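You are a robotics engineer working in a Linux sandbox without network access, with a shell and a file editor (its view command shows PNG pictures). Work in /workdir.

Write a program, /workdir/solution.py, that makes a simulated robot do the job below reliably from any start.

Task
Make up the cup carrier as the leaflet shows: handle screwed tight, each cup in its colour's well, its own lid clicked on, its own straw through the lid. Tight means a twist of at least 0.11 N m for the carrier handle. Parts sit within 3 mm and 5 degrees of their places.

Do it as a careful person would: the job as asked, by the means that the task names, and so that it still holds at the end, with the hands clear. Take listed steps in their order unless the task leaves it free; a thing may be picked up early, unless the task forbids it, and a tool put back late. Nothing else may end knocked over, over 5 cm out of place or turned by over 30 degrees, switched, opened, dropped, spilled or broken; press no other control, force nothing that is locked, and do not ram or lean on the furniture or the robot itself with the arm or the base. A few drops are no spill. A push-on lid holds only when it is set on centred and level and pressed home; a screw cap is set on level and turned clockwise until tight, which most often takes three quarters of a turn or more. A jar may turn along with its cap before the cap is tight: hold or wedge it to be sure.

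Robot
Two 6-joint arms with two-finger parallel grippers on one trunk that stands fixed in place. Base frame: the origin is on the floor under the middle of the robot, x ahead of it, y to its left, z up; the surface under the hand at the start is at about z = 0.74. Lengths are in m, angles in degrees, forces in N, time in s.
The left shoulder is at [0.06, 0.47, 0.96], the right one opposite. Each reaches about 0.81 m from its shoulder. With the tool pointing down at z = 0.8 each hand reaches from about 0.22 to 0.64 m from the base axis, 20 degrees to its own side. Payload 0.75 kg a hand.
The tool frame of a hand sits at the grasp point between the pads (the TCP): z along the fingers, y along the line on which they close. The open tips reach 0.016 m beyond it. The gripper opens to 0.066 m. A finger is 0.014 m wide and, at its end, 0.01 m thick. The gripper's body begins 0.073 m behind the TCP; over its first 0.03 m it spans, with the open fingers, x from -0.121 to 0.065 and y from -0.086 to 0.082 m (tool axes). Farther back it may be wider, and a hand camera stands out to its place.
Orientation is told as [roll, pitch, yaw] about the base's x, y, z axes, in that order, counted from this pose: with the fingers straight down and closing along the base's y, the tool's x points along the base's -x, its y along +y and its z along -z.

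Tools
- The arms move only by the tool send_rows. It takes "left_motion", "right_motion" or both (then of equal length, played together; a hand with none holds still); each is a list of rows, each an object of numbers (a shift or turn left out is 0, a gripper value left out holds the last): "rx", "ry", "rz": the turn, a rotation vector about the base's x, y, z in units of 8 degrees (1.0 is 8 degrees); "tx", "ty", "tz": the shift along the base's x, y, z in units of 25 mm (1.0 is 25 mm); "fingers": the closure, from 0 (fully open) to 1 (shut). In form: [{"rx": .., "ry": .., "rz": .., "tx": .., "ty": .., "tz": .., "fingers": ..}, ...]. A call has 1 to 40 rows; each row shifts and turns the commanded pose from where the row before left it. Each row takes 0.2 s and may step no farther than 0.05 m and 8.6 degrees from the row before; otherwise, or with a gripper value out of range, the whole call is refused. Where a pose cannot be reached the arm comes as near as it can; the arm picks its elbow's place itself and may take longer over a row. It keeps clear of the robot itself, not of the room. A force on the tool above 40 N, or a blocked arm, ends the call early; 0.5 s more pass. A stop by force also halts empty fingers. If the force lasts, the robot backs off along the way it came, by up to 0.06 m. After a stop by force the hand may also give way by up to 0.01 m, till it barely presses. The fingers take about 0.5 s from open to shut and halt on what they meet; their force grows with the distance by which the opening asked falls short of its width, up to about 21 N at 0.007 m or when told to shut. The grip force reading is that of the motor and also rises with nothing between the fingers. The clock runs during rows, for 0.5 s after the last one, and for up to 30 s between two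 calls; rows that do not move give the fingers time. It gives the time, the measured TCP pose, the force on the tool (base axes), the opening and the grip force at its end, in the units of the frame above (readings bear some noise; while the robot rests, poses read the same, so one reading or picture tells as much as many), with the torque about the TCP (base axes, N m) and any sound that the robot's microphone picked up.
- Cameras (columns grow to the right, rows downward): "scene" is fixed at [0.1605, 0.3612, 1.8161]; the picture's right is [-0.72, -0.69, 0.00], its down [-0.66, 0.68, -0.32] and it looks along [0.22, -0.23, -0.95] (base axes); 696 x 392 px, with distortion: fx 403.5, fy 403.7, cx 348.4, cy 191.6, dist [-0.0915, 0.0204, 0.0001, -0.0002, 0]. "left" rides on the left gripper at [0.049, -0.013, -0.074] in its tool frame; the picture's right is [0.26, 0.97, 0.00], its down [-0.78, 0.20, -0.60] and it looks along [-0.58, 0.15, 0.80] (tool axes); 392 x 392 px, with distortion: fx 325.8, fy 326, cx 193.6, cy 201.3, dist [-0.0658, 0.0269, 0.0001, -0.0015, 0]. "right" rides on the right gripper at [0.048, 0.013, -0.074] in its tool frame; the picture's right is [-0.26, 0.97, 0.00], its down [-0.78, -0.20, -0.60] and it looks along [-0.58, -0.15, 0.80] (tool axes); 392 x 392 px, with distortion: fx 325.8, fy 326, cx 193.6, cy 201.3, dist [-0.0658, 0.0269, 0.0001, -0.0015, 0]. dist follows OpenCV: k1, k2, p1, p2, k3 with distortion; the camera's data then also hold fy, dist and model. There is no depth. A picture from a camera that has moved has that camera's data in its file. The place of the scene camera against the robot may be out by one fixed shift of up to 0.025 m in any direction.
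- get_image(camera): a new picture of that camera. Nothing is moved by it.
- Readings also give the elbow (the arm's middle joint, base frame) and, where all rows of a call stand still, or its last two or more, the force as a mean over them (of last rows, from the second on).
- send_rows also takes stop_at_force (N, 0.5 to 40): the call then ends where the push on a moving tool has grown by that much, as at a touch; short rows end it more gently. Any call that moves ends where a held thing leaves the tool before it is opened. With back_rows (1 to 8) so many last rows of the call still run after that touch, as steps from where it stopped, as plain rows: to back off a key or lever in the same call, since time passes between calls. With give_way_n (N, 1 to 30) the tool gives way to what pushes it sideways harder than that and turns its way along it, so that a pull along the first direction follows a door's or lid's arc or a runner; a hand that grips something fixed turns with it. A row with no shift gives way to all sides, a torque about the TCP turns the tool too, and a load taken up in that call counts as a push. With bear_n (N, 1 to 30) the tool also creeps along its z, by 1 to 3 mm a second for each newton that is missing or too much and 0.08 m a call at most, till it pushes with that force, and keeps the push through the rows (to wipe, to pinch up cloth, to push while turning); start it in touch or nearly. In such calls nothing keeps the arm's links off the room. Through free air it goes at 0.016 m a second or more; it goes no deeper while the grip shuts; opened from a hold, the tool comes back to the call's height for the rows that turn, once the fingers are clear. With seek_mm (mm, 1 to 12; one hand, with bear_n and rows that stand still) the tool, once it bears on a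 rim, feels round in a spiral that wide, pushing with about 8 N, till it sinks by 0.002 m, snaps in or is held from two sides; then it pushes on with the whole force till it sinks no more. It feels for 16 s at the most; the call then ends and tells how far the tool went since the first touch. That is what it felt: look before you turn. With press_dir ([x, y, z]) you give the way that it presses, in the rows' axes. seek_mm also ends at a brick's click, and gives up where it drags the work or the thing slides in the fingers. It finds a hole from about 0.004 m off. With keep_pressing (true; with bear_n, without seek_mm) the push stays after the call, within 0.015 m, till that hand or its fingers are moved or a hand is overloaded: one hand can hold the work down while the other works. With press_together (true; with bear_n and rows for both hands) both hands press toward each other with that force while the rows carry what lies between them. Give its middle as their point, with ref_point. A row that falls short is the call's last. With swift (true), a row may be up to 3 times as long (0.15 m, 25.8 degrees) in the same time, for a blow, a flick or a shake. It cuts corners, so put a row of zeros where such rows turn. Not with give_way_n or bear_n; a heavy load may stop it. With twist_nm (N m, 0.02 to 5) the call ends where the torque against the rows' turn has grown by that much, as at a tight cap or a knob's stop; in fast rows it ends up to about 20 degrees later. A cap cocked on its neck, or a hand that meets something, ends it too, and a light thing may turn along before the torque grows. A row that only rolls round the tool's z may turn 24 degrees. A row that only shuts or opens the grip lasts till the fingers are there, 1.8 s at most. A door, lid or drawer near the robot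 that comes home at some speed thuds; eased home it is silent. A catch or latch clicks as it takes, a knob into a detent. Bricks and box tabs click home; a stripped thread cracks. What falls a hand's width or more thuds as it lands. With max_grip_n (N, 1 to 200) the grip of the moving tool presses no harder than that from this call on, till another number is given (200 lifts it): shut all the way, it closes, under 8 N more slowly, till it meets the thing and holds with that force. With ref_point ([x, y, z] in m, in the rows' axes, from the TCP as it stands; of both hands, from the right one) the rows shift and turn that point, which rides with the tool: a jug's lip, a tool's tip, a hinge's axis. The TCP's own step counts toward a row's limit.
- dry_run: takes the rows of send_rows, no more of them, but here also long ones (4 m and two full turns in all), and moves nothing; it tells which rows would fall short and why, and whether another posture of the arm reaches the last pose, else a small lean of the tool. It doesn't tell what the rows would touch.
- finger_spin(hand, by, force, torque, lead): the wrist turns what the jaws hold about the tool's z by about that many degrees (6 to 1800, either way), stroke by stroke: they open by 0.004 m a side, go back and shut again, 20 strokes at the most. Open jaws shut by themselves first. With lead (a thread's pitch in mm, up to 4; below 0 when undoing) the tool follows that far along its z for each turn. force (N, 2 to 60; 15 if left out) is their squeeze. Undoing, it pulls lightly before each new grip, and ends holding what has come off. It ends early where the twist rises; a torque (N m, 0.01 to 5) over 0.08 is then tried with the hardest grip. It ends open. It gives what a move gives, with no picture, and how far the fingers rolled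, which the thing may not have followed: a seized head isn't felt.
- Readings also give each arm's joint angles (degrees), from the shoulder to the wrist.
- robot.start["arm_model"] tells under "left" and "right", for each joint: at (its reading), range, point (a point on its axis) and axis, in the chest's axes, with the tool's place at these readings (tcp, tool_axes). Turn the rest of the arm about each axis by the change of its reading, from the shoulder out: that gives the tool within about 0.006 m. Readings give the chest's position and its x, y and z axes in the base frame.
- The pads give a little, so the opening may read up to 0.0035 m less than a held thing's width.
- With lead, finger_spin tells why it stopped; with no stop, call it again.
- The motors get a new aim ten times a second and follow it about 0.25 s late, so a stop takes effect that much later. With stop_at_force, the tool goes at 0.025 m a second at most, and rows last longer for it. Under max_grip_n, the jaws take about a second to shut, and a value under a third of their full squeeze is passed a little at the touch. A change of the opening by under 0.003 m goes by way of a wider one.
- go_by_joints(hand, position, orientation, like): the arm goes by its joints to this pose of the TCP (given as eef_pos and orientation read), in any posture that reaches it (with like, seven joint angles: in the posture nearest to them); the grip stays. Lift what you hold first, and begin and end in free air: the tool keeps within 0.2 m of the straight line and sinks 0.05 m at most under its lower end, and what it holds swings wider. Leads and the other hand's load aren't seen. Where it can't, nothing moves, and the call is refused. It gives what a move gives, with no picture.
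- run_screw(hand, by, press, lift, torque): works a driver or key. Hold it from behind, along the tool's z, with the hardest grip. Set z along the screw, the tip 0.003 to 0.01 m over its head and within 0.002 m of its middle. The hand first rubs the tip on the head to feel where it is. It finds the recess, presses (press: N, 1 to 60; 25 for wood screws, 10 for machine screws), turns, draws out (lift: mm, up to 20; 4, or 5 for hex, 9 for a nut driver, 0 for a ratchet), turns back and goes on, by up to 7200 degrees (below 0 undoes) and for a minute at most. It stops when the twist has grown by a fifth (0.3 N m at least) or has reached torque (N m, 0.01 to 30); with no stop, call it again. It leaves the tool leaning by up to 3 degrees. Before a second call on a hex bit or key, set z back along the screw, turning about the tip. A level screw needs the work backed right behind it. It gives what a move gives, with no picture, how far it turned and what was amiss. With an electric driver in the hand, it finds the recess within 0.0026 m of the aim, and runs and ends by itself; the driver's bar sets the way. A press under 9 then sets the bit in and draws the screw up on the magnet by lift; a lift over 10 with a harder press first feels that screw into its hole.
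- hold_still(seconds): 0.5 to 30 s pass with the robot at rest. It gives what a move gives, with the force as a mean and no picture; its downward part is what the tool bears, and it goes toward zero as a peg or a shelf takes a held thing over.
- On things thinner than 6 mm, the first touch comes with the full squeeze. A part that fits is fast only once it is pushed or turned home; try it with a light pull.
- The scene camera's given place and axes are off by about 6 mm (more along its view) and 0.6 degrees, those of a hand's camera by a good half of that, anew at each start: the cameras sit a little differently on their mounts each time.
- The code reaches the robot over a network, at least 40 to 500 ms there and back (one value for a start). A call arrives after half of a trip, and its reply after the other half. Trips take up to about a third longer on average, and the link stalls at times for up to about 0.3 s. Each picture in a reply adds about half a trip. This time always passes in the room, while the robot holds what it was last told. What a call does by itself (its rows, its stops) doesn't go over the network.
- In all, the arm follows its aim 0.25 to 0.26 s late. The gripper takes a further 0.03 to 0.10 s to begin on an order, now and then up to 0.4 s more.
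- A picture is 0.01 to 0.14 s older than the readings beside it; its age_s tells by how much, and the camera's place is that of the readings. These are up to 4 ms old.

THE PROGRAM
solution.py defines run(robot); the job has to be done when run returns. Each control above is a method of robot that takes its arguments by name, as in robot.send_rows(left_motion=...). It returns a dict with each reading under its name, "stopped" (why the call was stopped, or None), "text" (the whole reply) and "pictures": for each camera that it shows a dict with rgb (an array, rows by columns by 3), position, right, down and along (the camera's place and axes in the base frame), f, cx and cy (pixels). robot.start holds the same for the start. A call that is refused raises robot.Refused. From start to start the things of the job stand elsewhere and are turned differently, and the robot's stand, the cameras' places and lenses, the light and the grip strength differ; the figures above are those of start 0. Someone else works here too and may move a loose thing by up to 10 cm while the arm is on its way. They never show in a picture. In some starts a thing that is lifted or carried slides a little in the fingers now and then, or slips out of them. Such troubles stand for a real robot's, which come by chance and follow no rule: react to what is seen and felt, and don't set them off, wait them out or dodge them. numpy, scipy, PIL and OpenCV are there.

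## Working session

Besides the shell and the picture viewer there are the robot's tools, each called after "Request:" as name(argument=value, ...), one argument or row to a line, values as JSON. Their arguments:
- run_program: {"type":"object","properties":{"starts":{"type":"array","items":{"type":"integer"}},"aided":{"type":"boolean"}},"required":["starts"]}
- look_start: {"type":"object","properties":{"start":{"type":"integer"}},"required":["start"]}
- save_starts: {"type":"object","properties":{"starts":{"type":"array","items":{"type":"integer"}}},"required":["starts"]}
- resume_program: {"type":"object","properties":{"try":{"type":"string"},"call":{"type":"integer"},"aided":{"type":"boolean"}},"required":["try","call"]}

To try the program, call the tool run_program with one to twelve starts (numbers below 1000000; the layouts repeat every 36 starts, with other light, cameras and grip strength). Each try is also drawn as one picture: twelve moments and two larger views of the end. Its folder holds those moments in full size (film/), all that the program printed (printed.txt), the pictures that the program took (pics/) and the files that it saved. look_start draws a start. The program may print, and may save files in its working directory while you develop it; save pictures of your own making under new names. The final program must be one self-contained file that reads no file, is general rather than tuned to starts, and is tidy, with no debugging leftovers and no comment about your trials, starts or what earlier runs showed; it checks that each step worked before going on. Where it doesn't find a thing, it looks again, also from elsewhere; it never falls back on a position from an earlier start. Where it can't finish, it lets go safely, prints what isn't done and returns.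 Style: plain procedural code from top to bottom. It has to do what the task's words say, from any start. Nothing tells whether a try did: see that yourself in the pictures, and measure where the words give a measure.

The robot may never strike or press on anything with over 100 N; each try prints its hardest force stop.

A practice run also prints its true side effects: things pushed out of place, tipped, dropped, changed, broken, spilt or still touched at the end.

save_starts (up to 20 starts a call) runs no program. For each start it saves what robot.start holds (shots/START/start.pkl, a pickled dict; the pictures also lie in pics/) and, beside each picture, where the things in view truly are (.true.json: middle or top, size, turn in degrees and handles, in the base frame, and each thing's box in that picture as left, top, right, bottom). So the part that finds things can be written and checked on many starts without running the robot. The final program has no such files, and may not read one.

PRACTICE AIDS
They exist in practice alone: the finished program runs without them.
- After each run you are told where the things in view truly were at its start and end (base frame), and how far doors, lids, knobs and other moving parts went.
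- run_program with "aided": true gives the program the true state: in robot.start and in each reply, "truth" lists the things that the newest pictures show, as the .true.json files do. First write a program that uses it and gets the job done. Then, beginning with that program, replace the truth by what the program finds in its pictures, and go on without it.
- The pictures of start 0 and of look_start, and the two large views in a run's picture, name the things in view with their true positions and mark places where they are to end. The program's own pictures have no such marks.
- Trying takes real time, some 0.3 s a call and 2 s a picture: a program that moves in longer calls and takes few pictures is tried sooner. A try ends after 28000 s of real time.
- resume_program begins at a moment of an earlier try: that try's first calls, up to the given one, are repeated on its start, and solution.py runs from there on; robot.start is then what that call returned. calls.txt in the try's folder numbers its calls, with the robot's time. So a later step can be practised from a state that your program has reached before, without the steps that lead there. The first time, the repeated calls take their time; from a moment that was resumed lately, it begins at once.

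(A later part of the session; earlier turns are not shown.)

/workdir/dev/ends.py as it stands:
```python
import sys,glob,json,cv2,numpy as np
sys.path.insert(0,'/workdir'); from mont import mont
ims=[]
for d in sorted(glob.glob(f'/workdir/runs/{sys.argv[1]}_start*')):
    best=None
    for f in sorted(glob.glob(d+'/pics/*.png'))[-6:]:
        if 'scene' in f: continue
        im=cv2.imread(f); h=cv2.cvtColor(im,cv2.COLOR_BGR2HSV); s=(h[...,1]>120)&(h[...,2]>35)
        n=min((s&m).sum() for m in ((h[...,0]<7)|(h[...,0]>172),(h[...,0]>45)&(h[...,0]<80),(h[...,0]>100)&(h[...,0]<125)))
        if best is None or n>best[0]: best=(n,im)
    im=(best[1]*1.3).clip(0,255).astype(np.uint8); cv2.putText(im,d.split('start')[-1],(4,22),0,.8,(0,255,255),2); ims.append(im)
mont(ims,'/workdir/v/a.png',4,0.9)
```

Request:
run_program(
  starts=[167,168,169,170,171,172,173,174,175,176,177,178],
)

```text
start 167: the program ran to its end; ended at 1539 s after 652 calls; force stops 0; side effects: none; picture: runs/041_start167/film.png
truly, at the start (base frame, m): cup carrier middle [0.46, -0.02, 0.763], turned -90.0 degrees; juice cup middle [0.597, 0.167, 0.807], turned 34.0 degrees; cup straw middle [0.489, -0.267, 0.835], turned -88.0 degrees; juice cup middle [0.484, 0.271, 0.807], turned -28.0 degrees; cup straw middle [0.577, -0.198, 0.835], turned -88.0 degrees; juice cup middle [0.683, 0.231, 0.764], turned 84.0 degrees; cup straw middle [0.487, -0.197, 0.835], turned -88.0 degrees; carrier handle middle [0.581, -0.155, 0.848], turned -128.0 degrees; cup lid middle [0.466, 0.367, 0.756], turned -165.0 degrees; cup lid middle [0.43, -0.234, 0.759], turned 111.0 degrees; cup lid middle [0.518, -0.322, 0.759], turned 88.0 degrees; lid board middle [0.479, -0.272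, 0.764], turned -88.0 degrees; cup board middle [0.462, 0.232, 0.744], turned -94.0 degrees
truly, at the end (base frame, m): cup carrier middle [0.461, -0.018, 0.763], turned -157.0 degrees; juice cup middle [0.498, 0.031, 0.813], turned -15.0 degrees; cup straw middle [0.498, 0.03, 0.846], turned 122.0 degrees; juice cup middle [0.398, -0.011, 0.813], turned 20.0 degrees; cup straw middle [0.399, -0.012, 0.846], turned 178.0 degrees; juice cup middle [0.486, -0.075, 0.813], turned 158.0 degrees; cup straw middle [0.486, -0.076, 0.845], turned -13.0 degrees; carrier handle middle [0.461, -0.018, 0.854], turned 120.0 degrees; cup lid middle [0.498, 0.031, 0.876], turned -62.0 degrees; cup lid middle [0.398, -0.011, 0.876], turned -129.0 degrees; cup lid middle [0.486, -0.075, 0.876], turned 137.0 degrees; lid board middle [0.479, -0.272, 0.764], turned -88.0 degrees; scrap tray middle [0.535, 0.56, 0.755], turned -90.0 degrees
The carrier is made up.

start 168: the program ran to its end; ended at 1543 s after 608 calls; force stops 0; side effects: none; picture: runs/041_start168/film.png
truly, at the start (base frame, m): cup carrier middle [0.493, 0.086, 0.763], turned -86.0 degrees; juice cup middle [0.536, 0.264, 0.807], turned -121.0 degrees; cup straw middle [0.485, -0.18, 0.835], turned -90.0 degrees; juice cup middle [0.479, 0.371, 0.807], turned -116.0 degrees; cup straw middle [0.575, -0.115, 0.835], turned -90.0 degrees; juice cup middle [0.593, 0.41, 0.807], turned -77.0 degrees; cup straw middle [0.485, -0.11, 0.835], turned -90.0 degrees; carrier handle middle [0.506, -0.363, 0.84], turned 1.0 degrees; cup lid middle [0.309, 0.308, 0.759], turned 103.0 degrees; cup lid middle [0.365, -0.116, 0.759], turned 76.0 degrees; cup lid middle [0.328, -0.312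, 0.756], turned -174.0 degrees; fresh cartridge middle [0.54, 0.868, 0.825], turned -90.0 degrees; scrap tray middle [0.535, 0.66, 0.755], turned -90.0 degrees; filter hood middle [0.54, 0.905, 0.839], turned -90.0 degrees; water filter middle [0.535, 0.884, 0.828], turned -90.0 degrees; fresh cartridge middle [0.54, 0.942, 0.825], turned -90.0 degrees
truly, at the end (base frame, m): cup carrier middle [0.495, 0.094, 0.763], turned -67.0 degrees; juice cup middle [0.445, 0.13, 0.813], turned -81.0 degrees; cup straw middle [0.446, 0.131, 0.846], turned 173.0 degrees; juice cup middle [0.489, 0.032, 0.813], turned 46.0 degrees; cup straw middle [0.489, 0.033, 0.845], turned -135.0 degrees; juice cup middle [0.552, 0.12, 0.813], turned 111.0 degrees; cup straw middle [0.551, 0.12, 0.845], turned 134.0 degrees; carrier handle middle [0.495, 0.094, 0.854], turned 138.0 degrees; cup lid middle [0.445, 0.13, 0.876], turned -61.0 degrees; cup lid middle [0.489, 0.032, 0.876], turned -61.0 degrees; cup lid middle [0.552, 0.12, 0.876], turned -135.0 degrees; cup board middle [0.471, 0.345, 0.744], turned -89.0 degrees
Setback: the left arm was stopped: stopped in row 7 (left hand): the held thing left the tool; the commanded pose is now the measured one
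The carrier is made up.

start 169: the program ran to its end; ended at 1479 s after 509 calls; force stops 0; side effects: none; picture: runs/041_start169/film.png
truly, at the start (base frame, m): cup carrier middle [0.452, 0.189, 0.763], turned -85.0 degrees; juice cup middle [0.519, 0.592, 0.799], turned 154.0 degrees; cup straw middle [0.435, -0.08, 0.835], turned -90.0 degrees; juice cup middle [0.413, 0.382, 0.807], turned -66.0 degrees; cup straw middle [0.525, -0.015, 0.835], turned -90.0 degrees; juice cup middle [0.55, 0.443, 0.807], turned -81.0 degrees; cup straw middle [0.435, -0.01, 0.835], turned -90.0 degrees; carrier handle middle [0.368, 0.001, 0.848], turned 4.0 degrees; cup lid middle [0.329, 0.434, 0.759], turned 15.0 degrees; cup lid middle [0.281, -0.013, 0.759], turned -33.0 degrees; cup lid middle [0.284, -0.165, 0.759], turned -57.0 degrees; lid board middle [0.425, -0.085, 0.764], turned -90.0 degrees; cup board middle [0.412, 0.448, 0.744], turned -92.0 degrees; carrier leaflet middle [0.711, 0.215, 0.873], turned -93.0 degrees
truly, at the end (base frame, m): cup carrier middle [0.45, 0.193, 0.763], turned -163.0 degrees; juice cup middle [0.492, 0.239, 0.813], turned 65.0 degrees; cup straw middle [0.493, 0.238, 0.846], turned -104.0 degrees; juice cup middle [0.39, 0.207, 0.813], turned 156.0 degrees; cup straw middle [0.39, 0.207, 0.845], turned -43.0 degrees; juice cup middle [0.468, 0.134, 0.813], turned 150.0 degrees; cup straw middle [0.469, 0.135, 0.846], turned -57.0 degrees; carrier handle middle [0.45, 0.193, 0.854], turned -83.0 degrees; cup lid middle [0.492, 0.239, 0.876], turned 100.0 degrees; cup lid middle [0.39, 0.207, 0.876], turned 82.0 degrees; cup lid middle [0.469, 0.134, 0.876], turned 64.0 degrees; cup board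 middle [0.412, 0.448, 0.744], turned -92.0 degrees
The carrier is made up.

start 170: the program ran to its end; ended at 1167 s after 450 calls; force stops 0; side effects: none; picture: runs/041_start170/film.png
truly, at the start (base frame, m): cup carrier middle [0.365, 0.119, 0.763], turned -78.0 degrees; juice cup middle [0.479, 0.347, 0.807], turned -167.0 degrees; cup straw middle [0.435, -0.13, 0.835], turned -90.0 degrees; juice cup middle [0.496, 0.539, 0.807], turned 141.0 degrees; cup straw middle [0.525, -0.065, 0.835], turned -90.0 degrees; juice cup middle [0.387, 0.51, 0.807], turned 161.0 degrees; cup straw middle [0.435, -0.06, 0.835], turned -90.0 degrees; carrier handle middle [0.423, -0.169, 0.848], turned -59.0 degrees; cup lid middle [0.307, 0.309, 0.759], turned 132.0 degrees; cup lid middle [0.3, -0.101, 0.759], turned -122.0 degrees; cup lid middle [0.362, -0.271, 0.756], turned -40.0 degrees; cup board middle [0.412, 0.412, 0.744], turned -83.0 degrees; lid board middle [0.425, -0.135, 0.764], turned -90.0 degrees; carrier leaflet middle [0.717, 0.17, 0.873], turned -89.0 degrees
truly, at the end (base frame, m): cup carrier middle [0.364, 0.121, 0.763], turned -153.0 degrees; juice cup middle [0.397, 0.173, 0.813], turned -108.0 degrees; cup straw middle [0.397, 0.171, 0.846], turned -160.0 degrees; juice cup middle [0.302, 0.123, 0.813], turned -15.0 degrees; cup straw middle [0.303, 0.123, 0.846], turned -61.0 degrees; juice cup middle [0.392, 0.065, 0.813], turned 142.0 degrees; cup straw middle [0.392, 0.066, 0.846], turned 8.0 degrees; carrier handle middle [0.364, 0.121, 0.854], turned 140.0 degrees; cup lid middle [0.397, 0.173, 0.876], turned -176.0 degrees; cup lid middle [0.302, 0.123, 0.876], turned 124.0 degrees; cup lid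 middle [0.392, 0.065, 0.876], turned 111.0 degrees; cup board middle [0.412, 0.412, 0.744], turned -83.0 degrees
The carrier is made up.

start 171: the program ran to its end; ended at 1431 s after 531 calls; force stops 0; side effects: none; picture: runs/041_start171/film.png
truly, at the start (base frame, m): cup carrier middle [0.414, 0.12, 0.763], turned -88.0 degrees; juice cup middle [0.464, 0.473, 0.807], turned -115.0 degrees; cup straw middle [0.492, -0.118, 0.835], turned -91.0 degrees; juice cup middle [0.451, 0.325, 0.807], turned 102.0 degrees; cup straw middle [0.583, -0.055, 0.835], turned -91.0 degrees; juice cup middle [0.616, 0.414, 0.807], turned 65.0 degrees; cup straw middle [0.493, -0.048, 0.835], turned -91.0 degrees; carrier handle middle [0.578, -0.224, 0.848], turned -140.0 degrees; cup lid middle [0.319, 0.468, 0.759], turned 160.0 degrees; cup lid middle [0.502, -0.205, 0.759], turned -92.0 degrees; cup lid middle [0.343, -0.173, 0.759], turned 179.0 degrees; cup board middle [0.475, 0.395, 0.744], turned -90.0 degrees
truly, at the end (base frame, m): cup carrier middle [0.415, 0.121, 0.763], turned -68.0 degrees; juice cup middle [0.366, 0.159, 0.813], turned 50.0 degrees; cup straw middle [0.367, 0.158, 0.846], turned -30.0 degrees; juice cup middle [0.408, 0.059, 0.813], turned 99.0 degrees; cup straw middle [0.409, 0.059, 0.846], turned -65.0 degrees; juice cup middle [0.473, 0.145, 0.813], turned -92.0 degrees; cup straw middle [0.474, 0.145, 0.845], turned -153.0 degrees; carrier handle middle [0.415, 0.121, 0.854], turned -61.0 degrees; cup lid middle [0.366, 0.159, 0.876], turned -117.0 degrees; cup lid middle [0.408, 0.059, 0.876], turned -123.0 degrees; cup lid middle [0.473, 0.145, 0.876], turned -77.0 degrees; cup board middle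 [0.475, 0.395, 0.744], turned -90.0 degrees
The carrier is made up.

start 172: the program ran to its end; ended at 1819 s after 681 calls; force stops 0; side effects: none; picture: runs/041_start172/film.png
truly, at the start (base frame, m): cup carrier middle [0.469, 0.054, 0.763], turned -90.0 degrees; juice cup middle [0.615, 0.462, 0.807], turned -80.0 degrees; cup straw middle [0.485, -0.18, 0.835], turned -90.0 degrees; juice cup middle [0.47, 0.49, 0.807], turned -108.0 degrees; cup straw middle [0.575, -0.115, 0.835], turned -90.0 degrees; juice cup middle [0.479, 0.35, 0.807], turned 3.0 degrees; cup straw middle [0.485, -0.11, 0.835], turned -90.0 degrees; carrier handle middle [0.552, -0.215, 0.848], turned -169.0 degrees; cup lid middle [0.331, 0.339, 0.759], turned 47.0 degrees; cup lid middle [0.65, -0.255, 0.756], turned 173.0 degrees; cup lid middle [0.451, -0.251, 0.759], turned -98.0 degrees; cup board middle [0.477, 0.373, 0.744], turned -87.0 degrees; lid board middle [0.475, -0.185, 0.764], turned -90.0 degrees
truly, at the end (base frame, m): cup carrier middle [0.477, 0.056, 0.763], turned -33.0 degrees; juice cup middle [0.414, 0.057, 0.813], turned -12.0 degrees; cup straw middle [0.413, 0.057, 0.845], turned -136.0 degrees; juice cup middle [0.506, -0.001, 0.813], turned 167.0 degrees; cup straw middle [0.506, -0.001, 0.846], turned -77.0 degrees; juice cup middle [0.51, 0.108, 0.813], turned -60.0 degrees; cup straw middle [0.511, 0.107, 0.846], turned -149.0 degrees; carrier handle middle [0.477, 0.056, 0.854], turned -107.0 degrees; cup lid middle [0.414, 0.058, 0.876], turned -143.0 degrees; cup lid middle [0.506, -0.001, 0.876], turned -163.0 degrees; cup lid middle [0.51, 0.108, 0.876], turned 0.0 degrees; cup board middle [0.477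, 0.373, 0.744], turned -87.0 degrees
Setback: the handle is not where it should be
Setback: the handle is not where it should be
Setback: the handle is not where it was
Setback: the left arm cannot reach
The carrier is made up.

start 173: the program ran to its end; ended at 1417 s after 508 calls; force stops 0; side effects: none; picture: runs/041_start173/film.png
truly, at the start (base frame, m): cup carrier middle [0.497, 0.191, 0.763], turned -87.0 degrees; juice cup middle [0.457, 0.385, 0.807], turned 50.0 degrees; cup straw middle [0.485, -0.08, 0.835], turned -90.0 degrees; juice cup middle [0.544, 0.641, 0.779], turned -25.0 degrees; cup straw middle [0.575, -0.015, 0.835], turned -90.0 degrees; juice cup middle [0.487, 0.504, 0.807], turned -177.0 degrees; cup straw middle [0.485, -0.01, 0.835], turned -90.0 degrees; carrier handle middle [0.71, -0.073, 0.84], turned 76.0 degrees; cup lid middle [0.338, 0.386, 0.759], turned -151.0 degrees; cup lid middle [0.398, -0.005, 0.759], turned -73.0 degrees; cup lid middle [0.351, -0.151, 0.759], turned -149.0 degrees; lid board middle [0.475, -0.085, 0.764], turned -90.0 degrees; cup board middle [0.478, 0.46, 0.744], turned -86.0 degrees
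truly, at the end (base frame, m): cup carrier middle [0.499, 0.198, 0.763], turned 22.0 degrees; juice cup middle [0.46, 0.149, 0.813], turned -30.0 degrees; cup straw middle [0.461, 0.149, 0.846], turned -39.0 degrees; juice cup middle [0.562, 0.19, 0.813], turned 26.0 degrees; cup straw middle [0.562, 0.19, 0.845], turned -114.0 degrees; juice cup middle [0.476, 0.254, 0.813], turned -15.0 degrees; cup straw middle [0.477, 0.255, 0.846], turned -166.0 degrees; carrier handle middle [0.499, 0.198, 0.854], turned 21.0 degrees; cup lid middle [0.46, 0.149, 0.876], turned 36.0 degrees; cup lid middle [0.562, 0.19, 0.876], turned -167.0 degrees; cup lid middle [0.476, 0.254, 0.876], turned -150.0 degrees; cup board middle [0.478, 0.46, 0.744], turned -86.0 degrees
The carrier is made up.

start 174: the program ran to its end; ended at 1479 s after 532 calls; force stops 0; side effects: none; picture: runs/041_start174/film.png
truly, at the start (base frame, m): cup carrier middle [0.452, 0.073, 0.763], turned -77.0 degrees; juice cup middle [0.409, 0.384, 0.807], turned -38.0 degrees; cup straw middle [0.485, -0.18, 0.835], turned -90.0 degrees; juice cup middle [0.444, 0.31, 0.807], turned 94.0 degrees; cup straw middle [0.575, -0.115, 0.835], turned -90.0 degrees; juice cup middle [0.539, 0.448, 0.807], turned 90.0 degrees; cup straw middle [0.485, -0.11, 0.835], turned -90.0 degrees; carrier handle middle [0.409, -0.146, 0.848], turned -99.0 degrees; cup lid middle [0.445, 0.479, 0.756], turned -177.0 degrees; cup lid middle [0.312, -0.1, 0.759], turned -75.0 degrees; cup lid middle [0.42, -0.347, 0.751], turned -34.0 degrees; cup board middle [0.463, 0.345, 0.744], turned -83.0 degrees; lid board middle [0.475, -0.185, 0.764], turned -90.0 degrees
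truly, at the end (base frame, m): cup carrier middle [0.46, 0.079, 0.763], turned -16.0 degrees; juice cup middle [0.399, 0.063, 0.813], turned -179.0 degrees; cup straw middle [0.4, 0.064, 0.845], turned -164.0 degrees; juice cup middle [0.503, 0.035, 0.813], turned 82.0 degrees; cup straw middle [0.503, 0.036, 0.845], turned -85.0 degrees; juice cup middle [0.478, 0.139, 0.813], turned -27.0 degrees; cup straw middle [0.478, 0.139, 0.845], turned -159.0 degrees; carrier handle middle [0.46, 0.079, 0.854], turned 21.0 degrees; cup lid middle [0.399, 0.063, 0.876], turned 17.0 degrees; cup lid middle [0.503, 0.035, 0.876], turned -155.0 degrees; cup lid middle [0.478, 0.139, 0.876], turned 136.0 degrees; cup board middle [0.463, 0.345, 0.744], turned -83.0 degrees
The carrier is made up.

start 175: the program ran to its end; ended at 1451 s after 586 calls; force stops 0; side effects: none; picture: runs/041_start175/film.png
truly, at the start (base frame, m): cup carrier middle [0.431, 0.021, 0.763], turned -101.0 degrees; juice cup middle [0.376, 0.299, 0.807], turned -115.0 degrees; cup straw middle [0.435, -0.23, 0.835], turned -90.0 degrees; juice cup middle [0.433, 0.209, 0.807], turned -87.0 degrees; cup straw middle [0.525, -0.165, 0.835], turned -90.0 degrees; juice cup middle [0.459, 0.388, 0.807], turned -54.0 degrees; cup straw middle [0.435, -0.16, 0.835], turned -90.0 degrees; carrier handle middle [0.494, -0.347, 0.848], turned 79.0 degrees; cup lid middle [0.288, 0.305, 0.759], turned -10.0 degrees; cup lid middle [0.304, -0.383, 0.755], turned -11.0 degrees; cup lid middle [0.571, -0.312, 0.759], turned -94.0 degrees; cup board middle [0.428, 0.298, 0.744], turned -90.0 degrees; lid board middle [0.425, -0.235, 0.764], turned -90.0 degrees; carrier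 leaflet middle [0.708, -0.007, 0.873], turned -90.0 degrees
truly, at the end (base frame, m): cup carrier middle [0.435, 0.023, 0.763], turned -134.0 degrees; juice cup middle [0.449, 0.085, 0.813], turned 0.0 degrees; cup straw middle [0.448, 0.085, 0.846], turned 117.0 degrees; juice cup middle [0.375, 0.005, 0.813], turned 37.0 degrees; cup straw middle [0.375, 0.006, 0.845], turned 145.0 degrees; juice cup middle [0.48, -0.019, 0.813], turned -48.0 degrees; cup straw middle [0.48, -0.02, 0.845], turned -141.0 degrees; carrier handle middle [0.435, 0.023, 0.854], turned 8.0 degrees; cup lid middle [0.449, 0.085, 0.876], turned 58.0 degrees; cup lid middle [0.375, 0.005, 0.876], turned 128.0 degrees; cup lid middle [0.48, -0.019, 0.876], turned 26.0 degrees; scrap tray middle [0.485, 0.61, 0.755], turned -90.0 degrees; cup board middle [0.428, 0.298, 0.744], turned -90.0 degrees; lid board middle [0.425, -0.235, 0.764], turned -90.0 degrees
The carrier is made up.

start 176: the program ran to its end; ended at 1653 s after 631 calls; force stops 0; side effects: none; picture: runs/041_start176/film.png
truly, at the start (base frame, m): cup carrier middle [0.483, -0.014, 0.763], turned -95.0 degrees; juice cup middle [0.61, 0.231, 0.807], turned -112.0 degrees; cup straw middle [0.485, -0.28, 0.835], turned -90.0 degrees; juice cup middle [0.712, 0.428, 0.763], turned -70.0 degrees; cup straw middle [0.575, -0.215, 0.835], turned -90.0 degrees; juice cup middle [0.568, 0.328, 0.807], turned -52.0 degrees; cup straw middle [0.485, -0.21, 0.835], turned -90.0 degrees; carrier handle middle [0.755, -0.245, 0.84], turned -21.0 degrees; cup lid middle [0.479, 0.356, 0.759], turned -113.0 degrees; cup lid middle [0.335, -0.246, 0.759], turned 86.0 degrees; cup lid middle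 [0.317, -0.343, 0.759], turned 139.0 degrees; lid board middle [0.475, -0.285, 0.764], turned -90.0 degrees; cup board middle [0.479, 0.246, 0.744], turned -87.0 degrees
truly, at the end (base frame, m): cup carrier middle [0.488, -0.005, 0.763], turned -178.0 degrees; juice cup middle [0.541, 0.026, 0.813], turned 113.0 degrees; cup straw middle [0.542, 0.025, 0.846], turned 71.0 degrees; juice cup middle [0.434, 0.023, 0.813], turned -46.0 degrees; cup straw middle [0.434, 0.022, 0.846], turned 176.0 degrees; juice cup middle [0.49, -0.067, 0.813], turned 81.0 degrees; cup straw middle [0.491, -0.066, 0.846], turned -19.0 degrees; carrier handle middle [0.488, -0.005, 0.854], turned -127.0 degrees; cup lid middle [0.541, 0.026, 0.876], turned -35.0 degrees; cup lid middle [0.434, 0.023, 0.876], turned -157.0 degrees; cup lid middle [0.49, -0.067, 0.876], turned 27.0 degrees; lid board middle [0.475, -0.285, 0.764], turned -90.0 degrees; scrap tray middle [0.535, 0.56, 0.755], turned -90.0 degrees
The carrier is made up.

start 177: the program ran to its end; ended at 1400 s after 501 calls; force stops 0; side effects: none; picture: runs/041_start177/film.png
truly, at the start (base frame, m): cup carrier middle [0.452, 0.134, 0.763], turned -95.0 degrees; juice cup middle [0.734, 0.397, 0.799], turned 59.0 degrees; cup straw middle [0.492, -0.12, 0.835], turned -88.0 degrees; juice cup middle [0.503, 0.467, 0.807], turned 30.0 degrees; cup straw middle [0.579, -0.051, 0.835], turned -88.0 degrees; juice cup middle [0.481, 0.39, 0.807], turned -89.0 degrees; cup straw middle [0.489, -0.05, 0.835], turned -88.0 degrees; carrier handle middle [0.531, -0.068, 0.848], turned -112.0 degrees; cup lid middle [0.344, 0.394, 0.759], turned -85.0 degrees; cup lid middle [0.428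, -0.092, 0.759], turned -47.0 degrees; cup lid middle [0.359, -0.259, 0.757], turned 96.0 degrees; cup board middle [0.477, 0.427, 0.744], turned -95.0 degrees; lid board middle [0.482, -0.125, 0.764], turned -88.0 degrees; carrier leaflet middle [0.767, 0.123, 0.873], turned -90.0 degrees
truly, at the end (base frame, m): cup carrier middle [0.456, 0.138, 0.763], turned -72.0 degrees; juice cup middle [0.411, 0.179, 0.813], turned 63.0 degrees; cup straw middle [0.412, 0.178, 0.846], turned 93.0 degrees; juice cup middle [0.444, 0.076, 0.813], turned -86.0 degrees; cup straw middle [0.444, 0.077, 0.846], turned -119.0 degrees; juice cup middle [0.515, 0.158, 0.813], turned -57.0 degrees; cup straw middle [0.514, 0.158, 0.845], turned -145.0 degrees; carrier handle middle [0.456, 0.138, 0.854], turned -19.0 degrees; cup lid middle [0.411, 0.179, 0.876], turned 10.0 degrees; cup lid middle [0.444, 0.076, 0.876], turned 43.0 degrees; cup lid middle [0.515, 0.158, 0.876], turned 87.0 degrees; cup board middle [0.477, 0.427, 0.744], turned -95.0 degrees
The carrier is made up.

start 178: the program ran to its end; ended at 1682 s after 648 calls; force stops 0; side effects: none; picture: runs/041_start178/film.png
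truly, at the start (base frame, m): cup carrier middle [0.49, -0.01, 0.763], turned 73.0 degrees; juice cup middle [0.45, 0.225, 0.807], turned -11.0 degrees; cup straw middle [0.48, -0.268, 0.835], turned -92.0 degrees; juice cup middle [0.4, 0.425, 0.763], turned 7.0 degrees; cup straw middle [0.572, -0.206, 0.835], turned -92.0 degrees; juice cup middle [0.564, 0.249, 0.807], turned 93.0 degrees; cup straw middle [0.482, -0.198, 0.835], turned -92.0 degrees; carrier handle middle [0.569, -0.391, 0.848], turned -145.0 degrees; cup lid middle [0.331, 0.198, 0.759], turned -107.0 degrees; cup lid middle [0.489, -0.398, 0.758], turned 9.0 degrees; cup lid middle [0.312, -0.304, 0.759], turned 48.0 degrees; lid board middle [0.469, -0.272, 0.764], turned -92.0 degrees; cup board middle [0.475, 0.245, 0.744], turned -90.0 degrees; carrier leaflet middle [0.76, 0.009, 0.873], turned -90.0 degrees
truly, at the end (base frame, m): cup carrier middle [0.489, -0.006, 0.763], turned 104.0 degrees; juice cup middle [0.532, -0.051, 0.813], turned -128.0 degrees; cup straw middle [0.531, -0.052, 0.846], turned 42.0 degrees; juice cup middle [0.504, 0.053, 0.813], turned -105.0 degrees; cup straw middle [0.503, 0.053, 0.846], turned -74.0 degrees; juice cup middle [0.429, -0.023, 0.813], turned 116.0 degrees; cup straw middle [0.429, -0.023, 0.845], turned -133.0 degrees; carrier handle middle [0.489, -0.006, 0.854], turned -54.0 degrees; cup lid middle [0.532, -0.051, 0.876], turned -99.0 degrees; cup lid middle [0.504, 0.053, 0.876], turned -67.0 degrees; cup lid middle [0.429, -0.023, 0.876], turned -136.0 degrees; scrap tray middle [0.535, 0.561, 0.755], turned -90.0 degrees; lid board middle [0.47, -0.273, 0.764], turned -92.0 degrees
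The carrier is made up.
```

```bash
cd /workdir; python3 dev/ends.py 041
```

```text
(no output)
```

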